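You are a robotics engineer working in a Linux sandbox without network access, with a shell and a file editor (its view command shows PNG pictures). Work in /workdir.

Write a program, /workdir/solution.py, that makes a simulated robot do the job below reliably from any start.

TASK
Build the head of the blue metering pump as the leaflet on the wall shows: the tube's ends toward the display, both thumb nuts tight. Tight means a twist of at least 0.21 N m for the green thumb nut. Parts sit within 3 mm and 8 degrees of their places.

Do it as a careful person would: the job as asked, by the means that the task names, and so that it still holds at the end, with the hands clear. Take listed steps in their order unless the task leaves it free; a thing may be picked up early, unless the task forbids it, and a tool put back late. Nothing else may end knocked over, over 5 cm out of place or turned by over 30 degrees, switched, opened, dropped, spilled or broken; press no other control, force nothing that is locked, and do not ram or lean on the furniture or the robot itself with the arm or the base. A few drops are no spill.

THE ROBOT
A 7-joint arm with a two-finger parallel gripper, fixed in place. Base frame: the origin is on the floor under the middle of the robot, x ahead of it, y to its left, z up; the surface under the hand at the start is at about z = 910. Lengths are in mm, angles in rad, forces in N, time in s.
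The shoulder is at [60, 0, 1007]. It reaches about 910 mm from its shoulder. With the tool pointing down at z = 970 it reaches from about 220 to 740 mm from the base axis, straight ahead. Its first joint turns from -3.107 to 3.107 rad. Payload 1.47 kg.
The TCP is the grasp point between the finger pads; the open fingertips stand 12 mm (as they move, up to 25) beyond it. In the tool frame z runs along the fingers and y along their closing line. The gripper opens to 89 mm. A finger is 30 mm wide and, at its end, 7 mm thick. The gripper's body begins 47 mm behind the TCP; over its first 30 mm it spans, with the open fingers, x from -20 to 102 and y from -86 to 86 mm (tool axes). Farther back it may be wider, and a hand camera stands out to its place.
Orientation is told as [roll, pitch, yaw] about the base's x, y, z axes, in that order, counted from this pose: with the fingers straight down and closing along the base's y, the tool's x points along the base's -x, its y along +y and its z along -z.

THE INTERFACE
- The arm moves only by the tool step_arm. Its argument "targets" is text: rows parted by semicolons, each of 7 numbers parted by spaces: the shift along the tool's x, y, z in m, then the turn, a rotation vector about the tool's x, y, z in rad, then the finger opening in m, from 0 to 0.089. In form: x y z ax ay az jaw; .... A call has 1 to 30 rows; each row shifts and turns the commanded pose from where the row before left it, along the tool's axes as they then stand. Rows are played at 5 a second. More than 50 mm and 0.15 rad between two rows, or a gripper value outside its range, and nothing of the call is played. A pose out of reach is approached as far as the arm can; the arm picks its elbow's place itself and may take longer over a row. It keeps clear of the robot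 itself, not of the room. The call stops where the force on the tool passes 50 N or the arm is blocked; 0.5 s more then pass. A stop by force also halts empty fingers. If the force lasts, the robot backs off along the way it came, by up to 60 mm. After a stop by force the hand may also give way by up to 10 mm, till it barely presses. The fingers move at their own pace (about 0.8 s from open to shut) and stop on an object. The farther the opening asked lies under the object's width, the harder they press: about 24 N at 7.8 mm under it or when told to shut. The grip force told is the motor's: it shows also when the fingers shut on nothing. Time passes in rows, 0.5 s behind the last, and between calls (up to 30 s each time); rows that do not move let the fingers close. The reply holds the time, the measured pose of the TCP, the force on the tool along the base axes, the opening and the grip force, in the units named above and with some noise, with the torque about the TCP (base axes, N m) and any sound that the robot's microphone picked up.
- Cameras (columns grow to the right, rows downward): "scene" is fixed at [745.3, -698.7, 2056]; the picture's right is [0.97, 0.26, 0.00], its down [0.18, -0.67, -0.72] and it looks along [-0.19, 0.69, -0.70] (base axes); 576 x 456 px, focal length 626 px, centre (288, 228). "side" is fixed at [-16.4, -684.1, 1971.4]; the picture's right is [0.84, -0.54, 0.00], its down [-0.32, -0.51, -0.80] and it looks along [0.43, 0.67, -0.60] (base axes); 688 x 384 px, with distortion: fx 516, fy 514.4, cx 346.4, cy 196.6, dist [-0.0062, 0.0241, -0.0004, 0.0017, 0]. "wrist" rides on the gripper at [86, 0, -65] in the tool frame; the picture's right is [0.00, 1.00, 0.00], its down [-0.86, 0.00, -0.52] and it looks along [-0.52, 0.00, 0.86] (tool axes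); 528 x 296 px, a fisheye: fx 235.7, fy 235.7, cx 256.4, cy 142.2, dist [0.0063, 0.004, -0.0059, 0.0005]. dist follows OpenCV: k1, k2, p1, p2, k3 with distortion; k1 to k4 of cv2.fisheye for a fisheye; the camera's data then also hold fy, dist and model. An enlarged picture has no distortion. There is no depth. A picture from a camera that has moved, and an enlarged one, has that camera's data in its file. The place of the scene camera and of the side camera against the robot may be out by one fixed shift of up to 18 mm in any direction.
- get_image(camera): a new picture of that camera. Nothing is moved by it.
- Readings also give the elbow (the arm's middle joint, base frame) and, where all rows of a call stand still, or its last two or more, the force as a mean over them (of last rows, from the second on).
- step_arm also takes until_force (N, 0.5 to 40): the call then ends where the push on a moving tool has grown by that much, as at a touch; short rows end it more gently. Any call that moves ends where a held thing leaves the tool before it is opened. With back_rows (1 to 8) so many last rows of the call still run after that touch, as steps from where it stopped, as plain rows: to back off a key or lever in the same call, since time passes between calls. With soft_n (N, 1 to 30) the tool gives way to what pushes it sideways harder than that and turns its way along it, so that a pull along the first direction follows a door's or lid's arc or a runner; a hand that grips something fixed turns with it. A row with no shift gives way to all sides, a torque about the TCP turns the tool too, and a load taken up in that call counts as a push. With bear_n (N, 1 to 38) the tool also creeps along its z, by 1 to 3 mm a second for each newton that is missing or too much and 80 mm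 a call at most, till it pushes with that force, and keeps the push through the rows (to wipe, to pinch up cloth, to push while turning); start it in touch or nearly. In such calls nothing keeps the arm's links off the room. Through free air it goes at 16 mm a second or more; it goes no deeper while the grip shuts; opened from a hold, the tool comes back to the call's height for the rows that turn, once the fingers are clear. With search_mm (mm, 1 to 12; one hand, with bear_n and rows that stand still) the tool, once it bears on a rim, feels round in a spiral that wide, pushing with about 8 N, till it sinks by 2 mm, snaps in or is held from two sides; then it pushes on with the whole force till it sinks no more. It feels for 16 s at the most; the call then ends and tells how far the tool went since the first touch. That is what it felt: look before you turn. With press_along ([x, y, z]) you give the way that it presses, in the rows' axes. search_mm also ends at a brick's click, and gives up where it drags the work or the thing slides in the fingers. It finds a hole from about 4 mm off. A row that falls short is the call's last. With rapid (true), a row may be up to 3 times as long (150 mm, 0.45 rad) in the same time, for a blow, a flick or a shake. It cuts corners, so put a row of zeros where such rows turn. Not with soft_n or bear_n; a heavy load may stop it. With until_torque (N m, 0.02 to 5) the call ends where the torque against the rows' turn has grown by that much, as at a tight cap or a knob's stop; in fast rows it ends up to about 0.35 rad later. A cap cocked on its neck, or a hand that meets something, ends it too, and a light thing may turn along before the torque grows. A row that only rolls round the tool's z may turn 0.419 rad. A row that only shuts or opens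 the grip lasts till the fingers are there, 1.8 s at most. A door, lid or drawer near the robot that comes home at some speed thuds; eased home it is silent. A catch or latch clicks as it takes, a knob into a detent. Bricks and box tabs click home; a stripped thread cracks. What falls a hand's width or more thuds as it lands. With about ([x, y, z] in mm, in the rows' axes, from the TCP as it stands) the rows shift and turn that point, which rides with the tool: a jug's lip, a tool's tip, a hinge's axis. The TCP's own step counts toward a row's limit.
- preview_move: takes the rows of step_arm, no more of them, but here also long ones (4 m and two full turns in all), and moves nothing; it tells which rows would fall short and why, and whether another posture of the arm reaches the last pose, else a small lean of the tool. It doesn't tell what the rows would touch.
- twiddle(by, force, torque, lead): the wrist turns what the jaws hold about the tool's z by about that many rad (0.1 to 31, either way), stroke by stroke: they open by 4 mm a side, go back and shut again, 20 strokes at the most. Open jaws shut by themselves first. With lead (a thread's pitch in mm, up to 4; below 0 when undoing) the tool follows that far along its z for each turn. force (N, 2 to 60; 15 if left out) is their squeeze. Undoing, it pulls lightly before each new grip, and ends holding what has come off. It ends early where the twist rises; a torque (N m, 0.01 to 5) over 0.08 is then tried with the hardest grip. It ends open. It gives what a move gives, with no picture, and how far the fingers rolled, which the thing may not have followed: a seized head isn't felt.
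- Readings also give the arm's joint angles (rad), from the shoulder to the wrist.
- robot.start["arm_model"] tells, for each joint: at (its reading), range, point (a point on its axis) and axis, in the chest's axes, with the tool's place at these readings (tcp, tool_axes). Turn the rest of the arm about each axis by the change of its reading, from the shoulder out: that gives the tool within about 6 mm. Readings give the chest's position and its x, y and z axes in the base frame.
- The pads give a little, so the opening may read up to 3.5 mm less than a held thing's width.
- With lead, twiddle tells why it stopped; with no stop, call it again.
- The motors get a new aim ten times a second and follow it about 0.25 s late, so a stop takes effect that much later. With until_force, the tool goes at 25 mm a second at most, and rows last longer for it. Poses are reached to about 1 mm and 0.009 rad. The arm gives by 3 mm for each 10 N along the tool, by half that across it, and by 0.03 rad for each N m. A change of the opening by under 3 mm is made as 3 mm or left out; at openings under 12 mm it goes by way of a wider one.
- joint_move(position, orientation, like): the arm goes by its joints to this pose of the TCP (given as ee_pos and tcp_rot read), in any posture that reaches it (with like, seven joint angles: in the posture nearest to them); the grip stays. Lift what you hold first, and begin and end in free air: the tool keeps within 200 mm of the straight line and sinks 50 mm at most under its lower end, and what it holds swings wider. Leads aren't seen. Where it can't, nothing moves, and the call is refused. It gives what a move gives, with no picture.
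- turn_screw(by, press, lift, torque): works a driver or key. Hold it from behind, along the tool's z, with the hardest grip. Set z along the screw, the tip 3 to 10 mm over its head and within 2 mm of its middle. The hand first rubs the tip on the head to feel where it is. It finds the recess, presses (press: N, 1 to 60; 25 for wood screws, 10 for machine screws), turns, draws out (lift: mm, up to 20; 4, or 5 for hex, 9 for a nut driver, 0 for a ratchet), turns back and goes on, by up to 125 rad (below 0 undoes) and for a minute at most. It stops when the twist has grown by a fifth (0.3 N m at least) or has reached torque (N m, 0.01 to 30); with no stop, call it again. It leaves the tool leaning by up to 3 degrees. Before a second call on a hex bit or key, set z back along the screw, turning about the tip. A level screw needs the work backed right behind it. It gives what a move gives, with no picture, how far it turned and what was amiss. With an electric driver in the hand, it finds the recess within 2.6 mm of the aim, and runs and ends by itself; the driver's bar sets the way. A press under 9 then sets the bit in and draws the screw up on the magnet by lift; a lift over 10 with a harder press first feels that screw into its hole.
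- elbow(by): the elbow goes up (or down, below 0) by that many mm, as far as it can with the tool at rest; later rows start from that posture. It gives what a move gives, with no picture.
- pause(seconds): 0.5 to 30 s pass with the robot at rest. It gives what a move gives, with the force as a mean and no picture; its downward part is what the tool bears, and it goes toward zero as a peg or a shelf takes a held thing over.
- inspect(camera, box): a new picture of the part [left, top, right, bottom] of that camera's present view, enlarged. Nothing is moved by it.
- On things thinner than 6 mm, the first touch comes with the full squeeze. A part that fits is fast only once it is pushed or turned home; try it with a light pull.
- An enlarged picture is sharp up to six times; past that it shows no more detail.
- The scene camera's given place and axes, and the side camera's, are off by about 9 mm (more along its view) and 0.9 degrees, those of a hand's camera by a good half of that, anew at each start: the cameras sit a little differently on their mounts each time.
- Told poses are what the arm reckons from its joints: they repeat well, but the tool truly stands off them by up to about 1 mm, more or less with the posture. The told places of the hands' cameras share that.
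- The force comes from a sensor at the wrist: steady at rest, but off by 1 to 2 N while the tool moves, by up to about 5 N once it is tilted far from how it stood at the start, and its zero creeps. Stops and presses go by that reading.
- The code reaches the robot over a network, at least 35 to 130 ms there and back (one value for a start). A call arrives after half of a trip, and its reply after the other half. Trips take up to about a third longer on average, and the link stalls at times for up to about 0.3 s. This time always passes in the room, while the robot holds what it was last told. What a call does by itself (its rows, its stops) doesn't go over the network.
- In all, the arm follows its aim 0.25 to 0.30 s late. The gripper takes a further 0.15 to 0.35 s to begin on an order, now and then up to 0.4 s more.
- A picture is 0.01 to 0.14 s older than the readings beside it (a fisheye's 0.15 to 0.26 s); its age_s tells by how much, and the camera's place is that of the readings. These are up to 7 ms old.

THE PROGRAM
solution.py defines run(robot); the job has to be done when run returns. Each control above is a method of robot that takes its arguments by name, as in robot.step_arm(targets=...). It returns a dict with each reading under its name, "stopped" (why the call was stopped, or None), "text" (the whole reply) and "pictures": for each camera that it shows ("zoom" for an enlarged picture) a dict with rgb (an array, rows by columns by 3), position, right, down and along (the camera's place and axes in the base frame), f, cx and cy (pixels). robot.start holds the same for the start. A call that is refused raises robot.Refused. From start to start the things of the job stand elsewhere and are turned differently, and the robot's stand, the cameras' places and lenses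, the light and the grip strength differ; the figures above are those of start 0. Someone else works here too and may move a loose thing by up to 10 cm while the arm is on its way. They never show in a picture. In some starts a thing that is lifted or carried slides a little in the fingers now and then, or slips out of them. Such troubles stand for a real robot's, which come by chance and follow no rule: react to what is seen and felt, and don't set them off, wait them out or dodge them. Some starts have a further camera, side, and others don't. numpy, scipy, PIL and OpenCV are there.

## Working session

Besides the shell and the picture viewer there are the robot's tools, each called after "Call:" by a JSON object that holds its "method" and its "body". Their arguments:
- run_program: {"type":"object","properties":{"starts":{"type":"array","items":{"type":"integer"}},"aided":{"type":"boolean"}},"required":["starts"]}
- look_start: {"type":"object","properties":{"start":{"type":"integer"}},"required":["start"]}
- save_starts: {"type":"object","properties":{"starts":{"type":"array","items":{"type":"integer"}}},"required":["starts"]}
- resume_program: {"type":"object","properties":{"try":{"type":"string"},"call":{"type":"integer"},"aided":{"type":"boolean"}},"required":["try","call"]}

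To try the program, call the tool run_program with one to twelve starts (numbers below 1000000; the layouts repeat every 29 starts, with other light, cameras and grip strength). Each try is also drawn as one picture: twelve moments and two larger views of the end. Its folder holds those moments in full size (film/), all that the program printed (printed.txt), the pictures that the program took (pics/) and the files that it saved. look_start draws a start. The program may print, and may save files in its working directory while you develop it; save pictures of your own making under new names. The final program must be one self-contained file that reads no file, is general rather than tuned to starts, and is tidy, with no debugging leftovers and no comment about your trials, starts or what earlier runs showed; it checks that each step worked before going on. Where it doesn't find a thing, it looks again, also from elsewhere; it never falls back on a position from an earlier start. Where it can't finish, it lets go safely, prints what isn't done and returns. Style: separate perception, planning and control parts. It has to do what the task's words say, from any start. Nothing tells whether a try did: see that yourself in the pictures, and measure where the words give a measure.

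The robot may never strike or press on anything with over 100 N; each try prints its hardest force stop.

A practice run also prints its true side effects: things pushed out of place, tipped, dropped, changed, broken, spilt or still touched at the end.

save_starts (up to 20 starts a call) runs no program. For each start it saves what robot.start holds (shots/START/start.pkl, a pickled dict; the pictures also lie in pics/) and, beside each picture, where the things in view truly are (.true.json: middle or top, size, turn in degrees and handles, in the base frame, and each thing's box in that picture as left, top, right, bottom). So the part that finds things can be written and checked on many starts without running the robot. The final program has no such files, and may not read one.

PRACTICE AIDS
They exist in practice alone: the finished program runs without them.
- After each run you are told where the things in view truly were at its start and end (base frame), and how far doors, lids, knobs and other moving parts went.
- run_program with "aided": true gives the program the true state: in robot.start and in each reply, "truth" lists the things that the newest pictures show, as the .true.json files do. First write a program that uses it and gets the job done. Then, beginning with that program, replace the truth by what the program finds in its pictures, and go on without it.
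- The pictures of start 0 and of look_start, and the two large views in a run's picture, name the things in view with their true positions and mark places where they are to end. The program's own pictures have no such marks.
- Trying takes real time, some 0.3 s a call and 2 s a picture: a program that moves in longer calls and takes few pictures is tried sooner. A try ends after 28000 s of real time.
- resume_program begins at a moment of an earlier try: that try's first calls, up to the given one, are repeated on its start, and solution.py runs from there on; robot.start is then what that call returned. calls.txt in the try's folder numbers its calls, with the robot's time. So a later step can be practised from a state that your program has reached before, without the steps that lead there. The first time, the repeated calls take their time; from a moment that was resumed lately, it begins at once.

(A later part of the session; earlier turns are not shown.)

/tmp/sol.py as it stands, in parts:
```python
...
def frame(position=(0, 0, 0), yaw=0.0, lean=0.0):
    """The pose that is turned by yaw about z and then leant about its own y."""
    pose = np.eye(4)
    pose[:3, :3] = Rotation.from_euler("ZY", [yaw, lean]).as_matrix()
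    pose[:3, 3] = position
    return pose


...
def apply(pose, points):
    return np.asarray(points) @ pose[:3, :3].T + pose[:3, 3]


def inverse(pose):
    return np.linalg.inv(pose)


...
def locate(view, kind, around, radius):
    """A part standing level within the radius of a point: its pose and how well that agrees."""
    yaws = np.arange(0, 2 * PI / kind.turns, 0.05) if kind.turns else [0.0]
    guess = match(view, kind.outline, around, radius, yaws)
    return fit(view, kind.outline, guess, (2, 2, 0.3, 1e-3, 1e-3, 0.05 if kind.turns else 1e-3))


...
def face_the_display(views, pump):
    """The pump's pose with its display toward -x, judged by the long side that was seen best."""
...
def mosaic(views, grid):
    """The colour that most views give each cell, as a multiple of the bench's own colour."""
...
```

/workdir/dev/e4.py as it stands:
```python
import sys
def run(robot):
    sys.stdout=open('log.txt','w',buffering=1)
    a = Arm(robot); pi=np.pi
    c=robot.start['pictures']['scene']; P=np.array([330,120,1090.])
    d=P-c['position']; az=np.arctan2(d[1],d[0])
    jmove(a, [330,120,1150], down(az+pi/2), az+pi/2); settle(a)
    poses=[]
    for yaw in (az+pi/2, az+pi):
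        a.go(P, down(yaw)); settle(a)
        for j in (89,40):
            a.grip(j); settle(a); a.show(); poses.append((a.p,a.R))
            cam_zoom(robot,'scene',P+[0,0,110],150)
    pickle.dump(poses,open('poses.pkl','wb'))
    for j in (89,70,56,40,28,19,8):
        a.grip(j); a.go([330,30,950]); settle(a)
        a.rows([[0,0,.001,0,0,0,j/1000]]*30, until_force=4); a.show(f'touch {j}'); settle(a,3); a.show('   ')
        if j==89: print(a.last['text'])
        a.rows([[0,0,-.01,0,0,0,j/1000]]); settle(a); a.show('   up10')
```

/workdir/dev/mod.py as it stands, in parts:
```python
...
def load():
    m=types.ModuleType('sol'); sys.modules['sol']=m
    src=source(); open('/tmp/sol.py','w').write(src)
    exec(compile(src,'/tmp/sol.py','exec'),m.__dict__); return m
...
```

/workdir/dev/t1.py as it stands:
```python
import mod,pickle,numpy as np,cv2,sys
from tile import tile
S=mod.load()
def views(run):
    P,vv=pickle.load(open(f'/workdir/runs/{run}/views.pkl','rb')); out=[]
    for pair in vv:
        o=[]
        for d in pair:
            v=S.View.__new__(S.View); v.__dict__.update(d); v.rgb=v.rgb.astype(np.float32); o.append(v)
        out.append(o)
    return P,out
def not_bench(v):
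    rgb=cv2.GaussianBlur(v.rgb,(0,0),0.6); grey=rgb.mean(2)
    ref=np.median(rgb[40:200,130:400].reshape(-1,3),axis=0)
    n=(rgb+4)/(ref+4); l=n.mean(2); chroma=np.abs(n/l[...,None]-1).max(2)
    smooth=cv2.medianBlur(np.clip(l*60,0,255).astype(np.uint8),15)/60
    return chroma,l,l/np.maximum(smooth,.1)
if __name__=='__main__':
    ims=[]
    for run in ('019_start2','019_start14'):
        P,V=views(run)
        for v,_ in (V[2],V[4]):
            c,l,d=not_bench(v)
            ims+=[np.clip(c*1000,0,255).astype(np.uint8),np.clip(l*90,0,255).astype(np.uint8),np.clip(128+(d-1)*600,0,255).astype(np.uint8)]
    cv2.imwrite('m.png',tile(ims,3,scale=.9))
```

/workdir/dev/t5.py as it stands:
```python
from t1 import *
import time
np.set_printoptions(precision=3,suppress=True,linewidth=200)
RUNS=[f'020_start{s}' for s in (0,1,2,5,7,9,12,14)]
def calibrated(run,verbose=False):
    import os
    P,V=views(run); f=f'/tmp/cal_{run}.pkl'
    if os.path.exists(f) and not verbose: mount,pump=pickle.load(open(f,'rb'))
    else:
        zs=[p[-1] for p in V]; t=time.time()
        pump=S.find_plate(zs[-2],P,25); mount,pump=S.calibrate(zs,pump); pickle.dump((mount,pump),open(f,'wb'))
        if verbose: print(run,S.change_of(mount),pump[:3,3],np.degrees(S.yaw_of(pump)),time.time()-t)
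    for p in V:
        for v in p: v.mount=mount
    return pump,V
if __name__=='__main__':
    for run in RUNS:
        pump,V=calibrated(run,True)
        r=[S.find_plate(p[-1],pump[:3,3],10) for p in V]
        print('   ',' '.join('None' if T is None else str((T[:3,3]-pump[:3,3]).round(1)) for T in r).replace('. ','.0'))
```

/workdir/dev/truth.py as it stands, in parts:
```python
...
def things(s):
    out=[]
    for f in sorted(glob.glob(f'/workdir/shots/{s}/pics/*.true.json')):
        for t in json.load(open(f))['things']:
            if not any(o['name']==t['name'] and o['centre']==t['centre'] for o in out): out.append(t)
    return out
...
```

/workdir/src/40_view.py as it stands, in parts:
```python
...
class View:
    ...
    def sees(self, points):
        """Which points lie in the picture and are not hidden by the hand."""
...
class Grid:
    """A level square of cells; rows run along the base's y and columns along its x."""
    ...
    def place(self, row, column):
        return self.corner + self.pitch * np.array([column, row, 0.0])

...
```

```bash
cd /workdir && cat dev/truth.py dev/tile.py && ls runs && ls runs/007_start0 && cat runs/007_start0/printed.txt | head -60; ls shots; ls shots/0 shots/0/pics; cat shots/0/pics/000_scene.true.json | head -c 3000
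```

```text
import json, glob, numpy as np
def things(s):
    out=[]
    for f in sorted(glob.glob(f'/workdir/shots/{s}/pics/*.true.json')):
        for t in json.load(open(f))['things']:
            if not any(o['name']==t['name'] and o['centre']==t['centre'] for o in out): out.append(t)
    return out
if __name__=='__main__':
    import sys
    for s in map(int,sys.argv[1:]):
        T=things(s)
        print(s, '; '.join(f"{t['name'].split()[-1]} {int(t['centre'][0])},{int(t['centre'][1])},{int(t['centre'][2])} y{int(t.get('yaw',999))}" for t in sorted(T,key=lambda t:t['name'])))
import sys, cv2, numpy as np, os
def tile(ims, n=3, labels=None, scale=1.0):
    ims=[cv2.resize(i,None,fx=scale,fy=scale,interpolation=cv2.INTER_AREA) if scale!=1 else i.copy() for i in ims]
    ims=[cv2.cvtColor(i,cv2.COLOR_GRAY2BGR) if i.ndim==2 else i for i in ims]
    W=max(i.shape[1] for i in ims); rows=[]
    for r in range(0,len(ims),n):
        H=max(i.shape[0] for i in ims[r:r+n]); M=np.zeros((H,n*W,3),np.uint8)
        for k,i in enumerate(ims[r:r+n]):
            if labels is not None: cv2.putText(i,str(labels[r+k]),(3,14),0,0.45,(0,255,255),1)
            M[:i.shape[0],k*W:k*W+i.shape[1]]=i
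        rows.append(M)
    return np.vstack(rows)
if __name__=='__main__':
    n=int(sys.argv[1]); sc=float(sys.argv[2]); fs=sys.argv[3:]
    cv2.imwrite('/workdir/dev/m.png', tile([cv2.imread(f) for f in fs], n, [os.path.basename(f)[:-4] for f in fs], sc))
001_start0
003_start0
004_start0
005_start0
005_start10
005_start7
006_start4
007_start0
008_start0
009_start0
010_start0
011_start0
012_start0
013_start0
014_start0
015_start0
016_start0
017_start0
018_start0
019_start14
019_start2
020_start0
020_start1
020_start12
020_start14
020_start2
020_start5
020_start7
020_start9
calls.txt
film
film.png
log.txt
pics
printed.txt
solution.py
0
1
10
11
12
13
14
2
3
4
5
6
7
8
9
shots/0:
pics
start.pkl

shots/0/pics:
000_scene.json
000_scene.png
000_scene.true.json
000_side.json
000_side.png
000_side.true.json
000_wrist.json
000_wrist.png
000_wrist.true.json
{"time_s": 0.0, "things": [{"name": "yellow pump rotor", "centre": [412.0, 350.0, 924.0], "size": [54.0, 54.0, 28.0], "yaw": 43.0, "tilt": 0, "foot_top_z": [910.0, 938.0], "box": [264, 224, 285, 246]}, {"name": "pump roller", "centre": [457.0, 104.0, 919.0], "size": [19.0, 19.0, 18.0], "yaw": -21.0, "tilt": 0, "foot_top_z": [910.0, 928.0], "box": [258, 309, 267, 321]}, {"name": "pump roller", "centre": [312.0, 78.0, 919.0], "size": [19.0, 19.0, 18.0], "yaw": -62.0, "tilt": 0, "foot_top_z": [910.0, 928.0], "box": [193, 304, 202, 316]}, {"name": "pump roller", "centre": [274.0, 333.0, 919.0], "size": [19.0, 19.0, 18.0], "yaw": 169.0, "tilt": 0, "foot_top_z": [910.0, 928.0], "box": [216, 225, 224, 235]}, {"name": "pump roller", "centre": [547.0, 19.0, 919.0], "size": [19.0, 19.0, 18.0], "yaw": 140.0, "tilt": 0, "foot_top_z": [910.0, 928.0], "box": [286, 349, 295, 361]}, {"name": "red tube cassette", "centre": [458.0, 492.0, 925.0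], "size": [128.0, 94.0, 30.0], "yaw": 81.0, "tilt": 0, "foot_top_z": [910.0, 940.0], "box": [288, 181, 328, 222]}, {"name": "clear pump cover", "centre": [635.0, 305.0, 931.0], "size": [128.0, 56.0, 6.0], "yaw": -92.0, "tilt": 0, "foot_top_z": [928.0, 934.0], "box": [340, 241, 375, 286]}, {"name": "green thumb nut", "centre": [368.0, 218.0, 918.0], "size": [28.0, 28.0, 16.0], "yaw": -67.0, "tilt": 0, "foot_top_z": [910.0, 926.0], "box": [234, 263, 247, 275]}, {"name": "green thumb nut", "centre": [390.0, 138.0, 918.0], "size": [28.0, 28.0, 16.0], "yaw": -67.0, "tilt": 0, "foot_top_z": [910.0, 926.0], "box": [232, 290, 245, 303]}, {"name": "dirty beaker", "centre": [580.0, -90.0, 946.0], "size": [54.0, 53.0, 71.0], "yaw": -30.0, "tilt": 0, "foot_top_z": [910.0, 981.0], "box": [278, 375, 307, 417]}]}
```

View /workdir/start0/pics/000_scene.png

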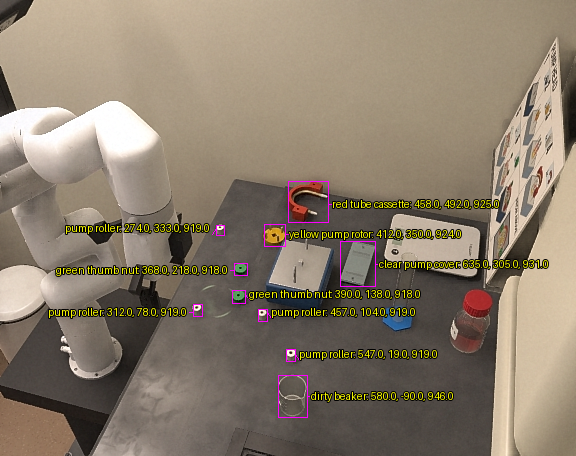

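```bash
cd /workdir && for f in dev/e2.py dev/e3.py dev/e4.py dev/e5.py dev/e6.py dev/e7.py dev/e8.py; do echo "#### $f"; wc -l $f; done; cat dev/e5.py dev/e6.py dev/e7.py dev/e8.py | head -220
```

```text
#### dev/e2.py
30 dev/e2.py
#### dev/e3.py
30 dev/e3.py
#### dev/e4.py
19 dev/e4.py
#### dev/e5.py
35 dev/e5.py
#### dev/e6.py
15 dev/e6.py
#### dev/e7.py
17 dev/e7.py
#### dev/e8.py
13 dev/e8.py
def run(robot):
    sys.stdout=open('log.txt','w',buffering=1)
    a = Arm(robot); C=np.array([515.,220.6]); Z=978
    G(a,[400,50,1200],pi); a.last=robot.elbow(by=300); print(a.last['text'])
    pick(a,[412.3,350.8],911.5,54,0.741+pi/4+pi/2,70)
    y=pi-pi/4; z0=Z+1.5+tip(54)
    G(a,[*C,z0+45],y); held_zoom(a,15,70); zoom_at(a,[*C,Z],130)
    fine(a,[*C,z0+18],y); sink(a,20); print(a.last['stopped'], a.p[2]-z0)
    a.grip(64); G(a,[*C,1080],y); zoom_at(a,[*C,Z+10],60)
    for k,(xy,yaw) in enumerate([((457,104.6),pi/2),((312,78.6),pi),((274,333.6),pi),((547,19.6),pi/2)]):
        pick(a,xy,918,19,yaw)
        T=C+22*np.array([np.cos(k*pi/2),np.sin(k*pi/2)]); z0=Z+10+8+tip(19); y=pi
        G(a,[*T,z0+45],y); held_zoom(a); 
        if k==3: zoom_at(a,[*C,Z],130)
        fine(a,[*T,z0+20],y); sink(a,20-11); print(a.last['stopped'], a.p[2]-z0)
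        a.grip(27); G(a,[*T,1085],y)
    zoom_at(a,[*C,Z+20],60)
    w=1.416; o=np.array([458.5,492.5]); Rw=np.array([[np.cos(w),-np.sin(w)],[np.sin(w),np.cos(w)]])
    pick(a,o+Rw@[-62,-5],922,34,w,130)
    T=C+[-5,62]; y=-pi/2; z0=Z+12+tip(34)
    G(a,[*T,z0+75],y); held_zoom(a,15,130); zoom_at(a,[*C,Z],140)
    fine(a,[*T,z0+57],y); sink(a,59); print(a.last['stopped'], a.p[2]-z0)
    a.grip(44); G(a,[*T,1095],y); zoom_at(a,[*C,Z+30],120)
    pick(a,(634.8,305.3),925,56,np.radians(88),130)
    y=pi/2; z0=Z+30-3+tip(56)
    G(a,[*C,z0+45],y); held_zoom(a,15,140); zoom_at(a,[*C,Z],140)
    fine(a,[*C,z0+27],y); sink(a,23); print(a.last['stopped'], a.p[2]-z0)
    a.grip(66); G(a,[*C,1095],y); zoom_at(a,[*C,Z+30],120)
    pick(a,(368,218.7),914,28,-0.5)
    T=C+[0,53]; y=pi; z0=Z+36+4+tip(28)
    G(a,[*T,z0+40],y); held_zoom(a); zoom_at(a,[*C,Z],140)
    fine(a,[*T,z0+21],y); sink(a,21); print(a.last['stopped'], a.p[2]-z0); held_zoom(a)
    for i in range(4):
        a.last=robot.twiddle(by=25,lead=1.0,torque=0.3); print(a.last['text']); a.jaw=a.last['width']; print(a.p[2]-z0); held_zoom(a)
        if a.last['stopped']: break
def run(robot):
    sys.stdout=open('log.txt','w',buffering=1)
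    a = Arm(robot); C=np.array([515.,220.6]); Z=978; w=a.last['width']; a.jaw=w-10
    T,z0,y,entry,dep={54:(C,Z+1.5+tip(54),pi-pi/4,16,8),19:(C+[22,0],Z+18+tip(19),pi,18,7),34:(C+[-5,62],Z+12+tip(34),-pi/2,54,8),56:(C,Z+27+tip(56),pi/2,24,8),28:(C+[0,53],Z+40+tip(28),pi,18,7)}[min((54,19,34,56,28),key=lambda k:abs(k-w))]
    for off in (0.6,1.0,1.5,2.0,2.5,3.0):
        for d in ((1,0),(-1,0),(0,1)):
            P=T+off*np.array(d)
            a.go([*P,z0+entry+5],down(y)); settle(a); 
            for i in range(3):
                e=np.r_[P,z0+entry+4-i]-a.p; a.go(a.p+e*[1/(i+2),1/(i+2),1],down(y))
            e=a.p[:2]-T
            a.rows([[0,0,.001,0,0,0,a.jaw/1000]]*(dep+2), until_force=5)
            print(off,d,'err',e,'depth %.1f'%(z0+entry-a.p[2]),'F',a.last['ft_force'],'stop' if a.last['stopped'] else '', a.last['width'])
            a.go([*a.p[:2],z0+entry+5])
    held_zoom(a)
def run(robot):
    sys.stdout=open('log.txt','w',buffering=1)
    a = Arm(robot); C=np.array([515.,220.6]); Z=978; w=a.last['width']; a.jaw=w-10
    T,z0,y,entry,dep={54:(C,Z+1.5+tip(54),pi-pi/4,16,8),19:(C+[22,0],Z+18+tip(19),pi,18,7),34:(C+[-5,62],Z+12+tip(34),-pi/2,54,8),56:(C,Z+27+tip(56),pi/2,24,8),28:(C+[0,53],Z+40+tip(28),pi,18,7)}[min((54,19,34,56,28),key=lambda k:abs(k-w))]
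    for off,d in ((2,(1,0)),(2,(0,1)),(3,(-1,0))):
            P=T+off*np.array(d)
            a.go([*P,z0+entry+5],down(y)); settle(a); 
            for i in range(3):
                e=np.r_[P,z0+entry+4-i]-a.p; a.go(a.p+e*[1/(i+2),1/(i+2),1],down(y))
            e=a.p[:2]-T
            a.rows([[0,0,.001,0,0,0,a.jaw/1000]]*(dep+2), until_force=3)
            print(off,d,'err',e,'depth %.1f'%(z0+entry-a.p[2]),'F',a.last['ft_force'],'stop' if a.last['stopped'] else '', a.last['width'])
            a.rows([[0,0,0,0,0,0,a.jaw/1000]]*2, bear_n=6, search_mm=4)
            print(a.last['text']); print('  err',a.p[:2]-T,'depth %.1f'%(z0+entry-a.p[2]))
            held_zoom(a,15,44 if w<30 else 130)
            a.go([*a.p[:2],z0+entry+5])
            held_zoom(a,15,44 if w<30 else 130)
def run(robot):
    sys.stdout=open('log.txt','w',buffering=1)
    a = Arm(robot); a.jaw=a.last['width']
    def nut():
        r=robot.get_image(camera='wrist'); t=[t for t in r['truth'] if 'nut' in t['name'] and t['centre'][2]>1000]; return t[0]['yaw'],t[0]['centre']
    print(nut())
    a.rows([[0,0,0,0,0,-0.3927,a.jaw/1000]]*12); settle(a); a.go([514.8,273.4,1044],down(yaw_of(a))); a.grip(0); a.show('grip')
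    for i in range(9):
        a.rows([[0,0,0.00005,0,0,0.2,0]]*2); print('hand %.1f'%np.degrees(a.last['tcp_rot'][2]), a.last['ft_torque'], nut(), a.last['width'], a.last['ft_force'])
    for i in range(26):
        a.rows([[0,0,0,0,0,0.05,0]]); T=[a.last['ft_torque'][2]]
        print('hand %.1f'%np.degrees(a.last['tcp_rot'][2]), T, nut(), a.last['width'], a.last['ft_force'])
    a.grip(40); a.show('open')
```

```bash
cd /workdir/dev && cat > t8.py <<'EOF'
from t5 import *
from truth import things
ims=[]
for run in RUNS:
    pump,V=calibrated(run); W=[p[0] for p in V[:9]]
    pump=S.face_the_display([p[1] for p in V[:9]],pump); bench=pump[2,3]-68
    grid=S.Grid((*pump[:2,3],bench+18),440,2.); colours=S.mosaic(W,grid)
    T=things(int(run.split('start')[1]))
    light=colours.mean(axis=2); print(run)
    for kind in S.KINDS:
        mask = kind.shows(light, *np.moveaxis(colours / light[..., None], 2, 0)).astype(np.uint8)
        mask = cv2.morphologyEx(mask, cv2.MORPH_CLOSE, np.ones((3, 3)))
        for contour in cv2.findContours(mask, cv2.RETR_EXTERNAL, cv2.CHAIN_APPROX_SIMPLE)[0]:
            (column, row), sides, _ = cv2.minAreaRect(contour)
            sides = grid.pitch * (np.sort(sides)[::-1] + 1)
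            spot = np.array([*grid.place(row, column)[:2], bench + kind.rest])
            d=min([np.hypot(*(np.array(t['centre'][:2])-spot[:2])) for t in T if kind.name in t['name'] and 'rest' not in t['name']]+[999])
            ok=not (np.abs(sides - kind.size) > 0.25 * np.array(kind.size) + 4).any()
            if not ok and d>20: continue
            body = S.apply(S.frame(spot), kind.outline[:, :3])
            vs=sorted(W, key=lambda v: -(2000 * v.sees(body).mean() - np.linalg.norm(v.eye - spot)))
            ag=[S.locate(v, kind, spot, 4 + 0.35 * kind.radius)[1] for v in vs[:4]]
            if d>20 or min(ag[:1])<0.7 or not ok: print('  ',kind.name,'TRUE' if d<20 else 'false',sides.round(),ok,np.round(ag,2),S.apply(S.inverse(pump),spot).round())
EOF
python3 t8.py
```

```text
020_start0
   cover false [150.  67.] True [0.42 0.49 0.52 0.54] [-41.  21. -50.]
020_start1
   roller false [12. 12.] True [0.24 0.25 0.29 0.  ] [ 463. -152.  -68.]
   cassette false [146.  68.] True [0.05 0.28 0.2  0.  ] [528. -47. -68.]
   cover false [137.  47.] True [0.62 0.39 0.44 0.44] [-238. -333.  -50.]
   cover false [112.  44.] True [0.41 0.31 0.   0.  ] [-445. -121.  -50.]
020_start2
   roller false [26. 14.] True [0.25 0.38 0.38 0.  ] [502. -84. -68.]
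   roller false [17. 15.] True [0.28 0.5  0.15 0.  ] [-365. -216.  -68.]
   cassette TRUE [139.  96.] False [0.95 0.88 0.96 0.79] [-45. 196. -68.]
020_start5
   roller false [22. 10.] True [0.51 0.49 0.56 0.36] [  3. 186. -68.]
   roller false [16. 12.] True [0.46 0.35 0.17 0.  ] [-345.   21.  -68.]
   cover false [142.  46.] True [0.58 0.57 0.55 0.49] [-40.   8. -50.]
020_start7
   roller false [20. 12.] True [0.56 0.47 0.47 0.42] [-73. 229. -68.]
   roller false [12. 12.] True [0.61 0.62 0.54 0.42] [-255.   13.  -68.]
   roller false [19. 11.] True [0.35 0.42 0.07 0.  ] [-348. -181.  -68.]
   cover false [144.  41.] True [0.47 0.56 0.49 0.56] [-43.   7. -50.]
020_start9
   roller false [20. 12.] True [0.4  0.31 0.19 0.  ] [-435.  119.  -68.]
   roller false [22. 12.] True [0.03 0.24 0.   0.  ] [-412. -431.  -68.]
020_start12
   roller false [22. 12.] True [0.53 0.43 0.43 0.36] [ 20. 271. -68.]
   roller false [20. 11.] True [0.51 0.39 0.49 0.38] [  5. 201. -68.]
   roller false [20. 18.] True [0.24 0.26 0.   0.  ] [-432.  169.  -68.]
   roller false [24. 22.] True [0.46 0.36 0.26 0.  ] [-429. -160.  -68.]
020_start14
   roller false [18. 14.] True [0.39 0.   0.41 0.04] [-432.  120.  -68.]
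   roller false [25. 14.] True [0.36 0.39 0.31 0.5 ] [-257.   56.  -68.]
   thumb nut TRUE [40. 33.] False [1.   0.96 1.   1.  ] [ 233. -108.  -68.]
```

```bash
cd /workdir && python3 - <<'EOF'
import json,glob
names={}
for f in glob.glob('shots/*/pics/*.true.json'):
    for t in json.load(open(f))['things']: names.setdefault(t['name'],[]).append(t)
for n,l in names.items(): print(n,len(l),l[0]['size'],l[0]['foot_top_z'])
EOF
tail -30 runs/007_start0/log.txt | cut -c1-600; sed -n 1,12p runs/007_start0/calls.txt | cut -c1-200; cat dev/e2.py | head -5; python3 - <<'EOF'
import pickle
s=pickle.load(open('/workdir/shots/0/start.pkl','rb')); print(s.keys()); print(s['arm_model'])
EOF
```

```text
yellow pump rotor 45 [54.0, 54.0, 28.0] [910.0, 938.0]
pump roller 180 [19.0, 19.0, 18.0] [910.0, 928.0]
red tube cassette 45 [128.0, 94.0, 30.0] [910.0, 940.0]
clear pump cover 45 [128.0, 56.0, 6.0] [928.0, 934.0]
green thumb nut 90 [28.0, 28.0, 16.0] [910.0, 926.0]
dirty beaker 24 [54.0, 53.0, 71.0] [910.0, 981.0]
metering pump 36 [150.0, 125.0, 122.0] [910.0, 1032.0]
medium measuring cylinder 9 [71.0, 62.0, 200.0] [910.0, 1110.0]
cover rest 9 [110.0, 50.0, 18.0] [910.0, 928.0]
ee_pos: [514.7, 273.3, 1044.2]
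tcp_rot: [-0.013, -0.005, 1.026]
ft_force: [-0.1, -0.7, 0.5]
mean force: [-0.19, -0.69, 0.47]
ft_torque: [0.1, -0.02, -0.01]
width: 41.2
grasp_force: 0.1
joint angles: [0.471, 0.168, 0.08, 1.618, -0.023, 1.346, 2.67]
elbow: [147.9, 49.0, 1287.0]
chest position: [-0.2, 0.1, 1007.0]
chest axes: [[1.0, 0.0, 0.0], [0.0, 1.0, 0.0], [0.0, 0.0, 1.0]]
fingers rolled: 15.708
strokes: 6
1.0
time_s: 435.3
ee_pos: [515.3, 273.7, 1043.4]
tcp_rot: [0.007, 0.009, -2.313]
ft_force: [-0.4, -0.6, 0.7]
mean force: [-0.52, -0.22, 0.62]
ft_torque: [0.08, -0.06, 0.0]
width: 41.5
grasp_force: 0.0
joint angles: [0.291, 0.176, 0.281, 1.616, -0.054, 1.346, -0.25]
elbow: [153.0, 43.1, 1286.8]
chest position: [-0.2, 0.1, 1007.0]
chest axes: [[1.0, 0.0, 0.0], [0.0, 1.0, 0.0], [0.0, 0.0, 1.0]]
fingers rolled: 4.067
strokes: 4
stopped: the twist at the wrist rose to the torque asked for
0.20000000000004547
1 3.0 s step_arm
2 3.9 s step_arm
3 6.9 s step_arm
4 7.8 s step_arm
5 8.7 s elbow
6 9.4 s step_arm
7 10.3 s step_arm
8 11.5 s step_arm
9 14.4 s step_arm
10 16.1 s step_arm
11 17.3 s step_arm
12 18.2 s step_arm
def run(robot):
    a = Arm(robot); pi=np.pi
    def G(p, R=None, **k):
        a.go(p, R, **k); settle(a); a.show(); print('   ', a.last['joint angles'], np.array(planar_like(a.p, rpy_of(a.R)[2])))
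    jmove(a, [500, 220, 1150], down(pi), pi); print(a.last['text'])
dict_keys(['stopped', 'text', 'time_s', 'ee_pos', 'tcp_rot', 'ft_force', 'ft_torque', 'width', 'grasp_force', 'joint angles', 'elbow', 'chest position', 'chest axes', 'pictures', 'arm_model'])
{'at': [-0.6908, -0.25464, 0.22829, 1.38806, 0.06301, 2.00085, 2.69776], 'range': [[-3.05433, 3.05433], [-2.02458, 2.05949], [-3.05433, 3.05433], [-0.05236, 3.15905], [-3.05433, 3.05433], [-1.65806, 3.10669], [-3.05433, 3.05433]], 'point': [[60.0, 0.0, 0.0], [60.0, 0.0, 0.0], [3.1, 47.0, 283.6], [48.8, 24.7, 296.4], [303.0, -90.6, 509.6], [303.0, -90.6, 509.6], [371.6, -123.2, 412.6]], 'axis': [[0.0, 0.0, 1.0], [0.6371, 0.7708, 0.0], [-0.1942, 0.1605, 0.9678], [0.4518, 0.8903, -0.057], [0.821, -0.3899, 0.4171], [0.4289, 0.9034, 0.0003], [0.0003, 0.0001, -1.0]], 'slides': [False, False, False, False, False, False, False], 'tcp': [371.7, -123.2, 262.8], 'tool_axes': [[-1.0, -0.0006, -0.0003], [-0.0006, 1.0, 0.0001], [0.0003, 0.0001, -1.0]]}Traceback (most recent call last):
  File "<stdin>", line 5, in <module>
KeyError: 'size'
```

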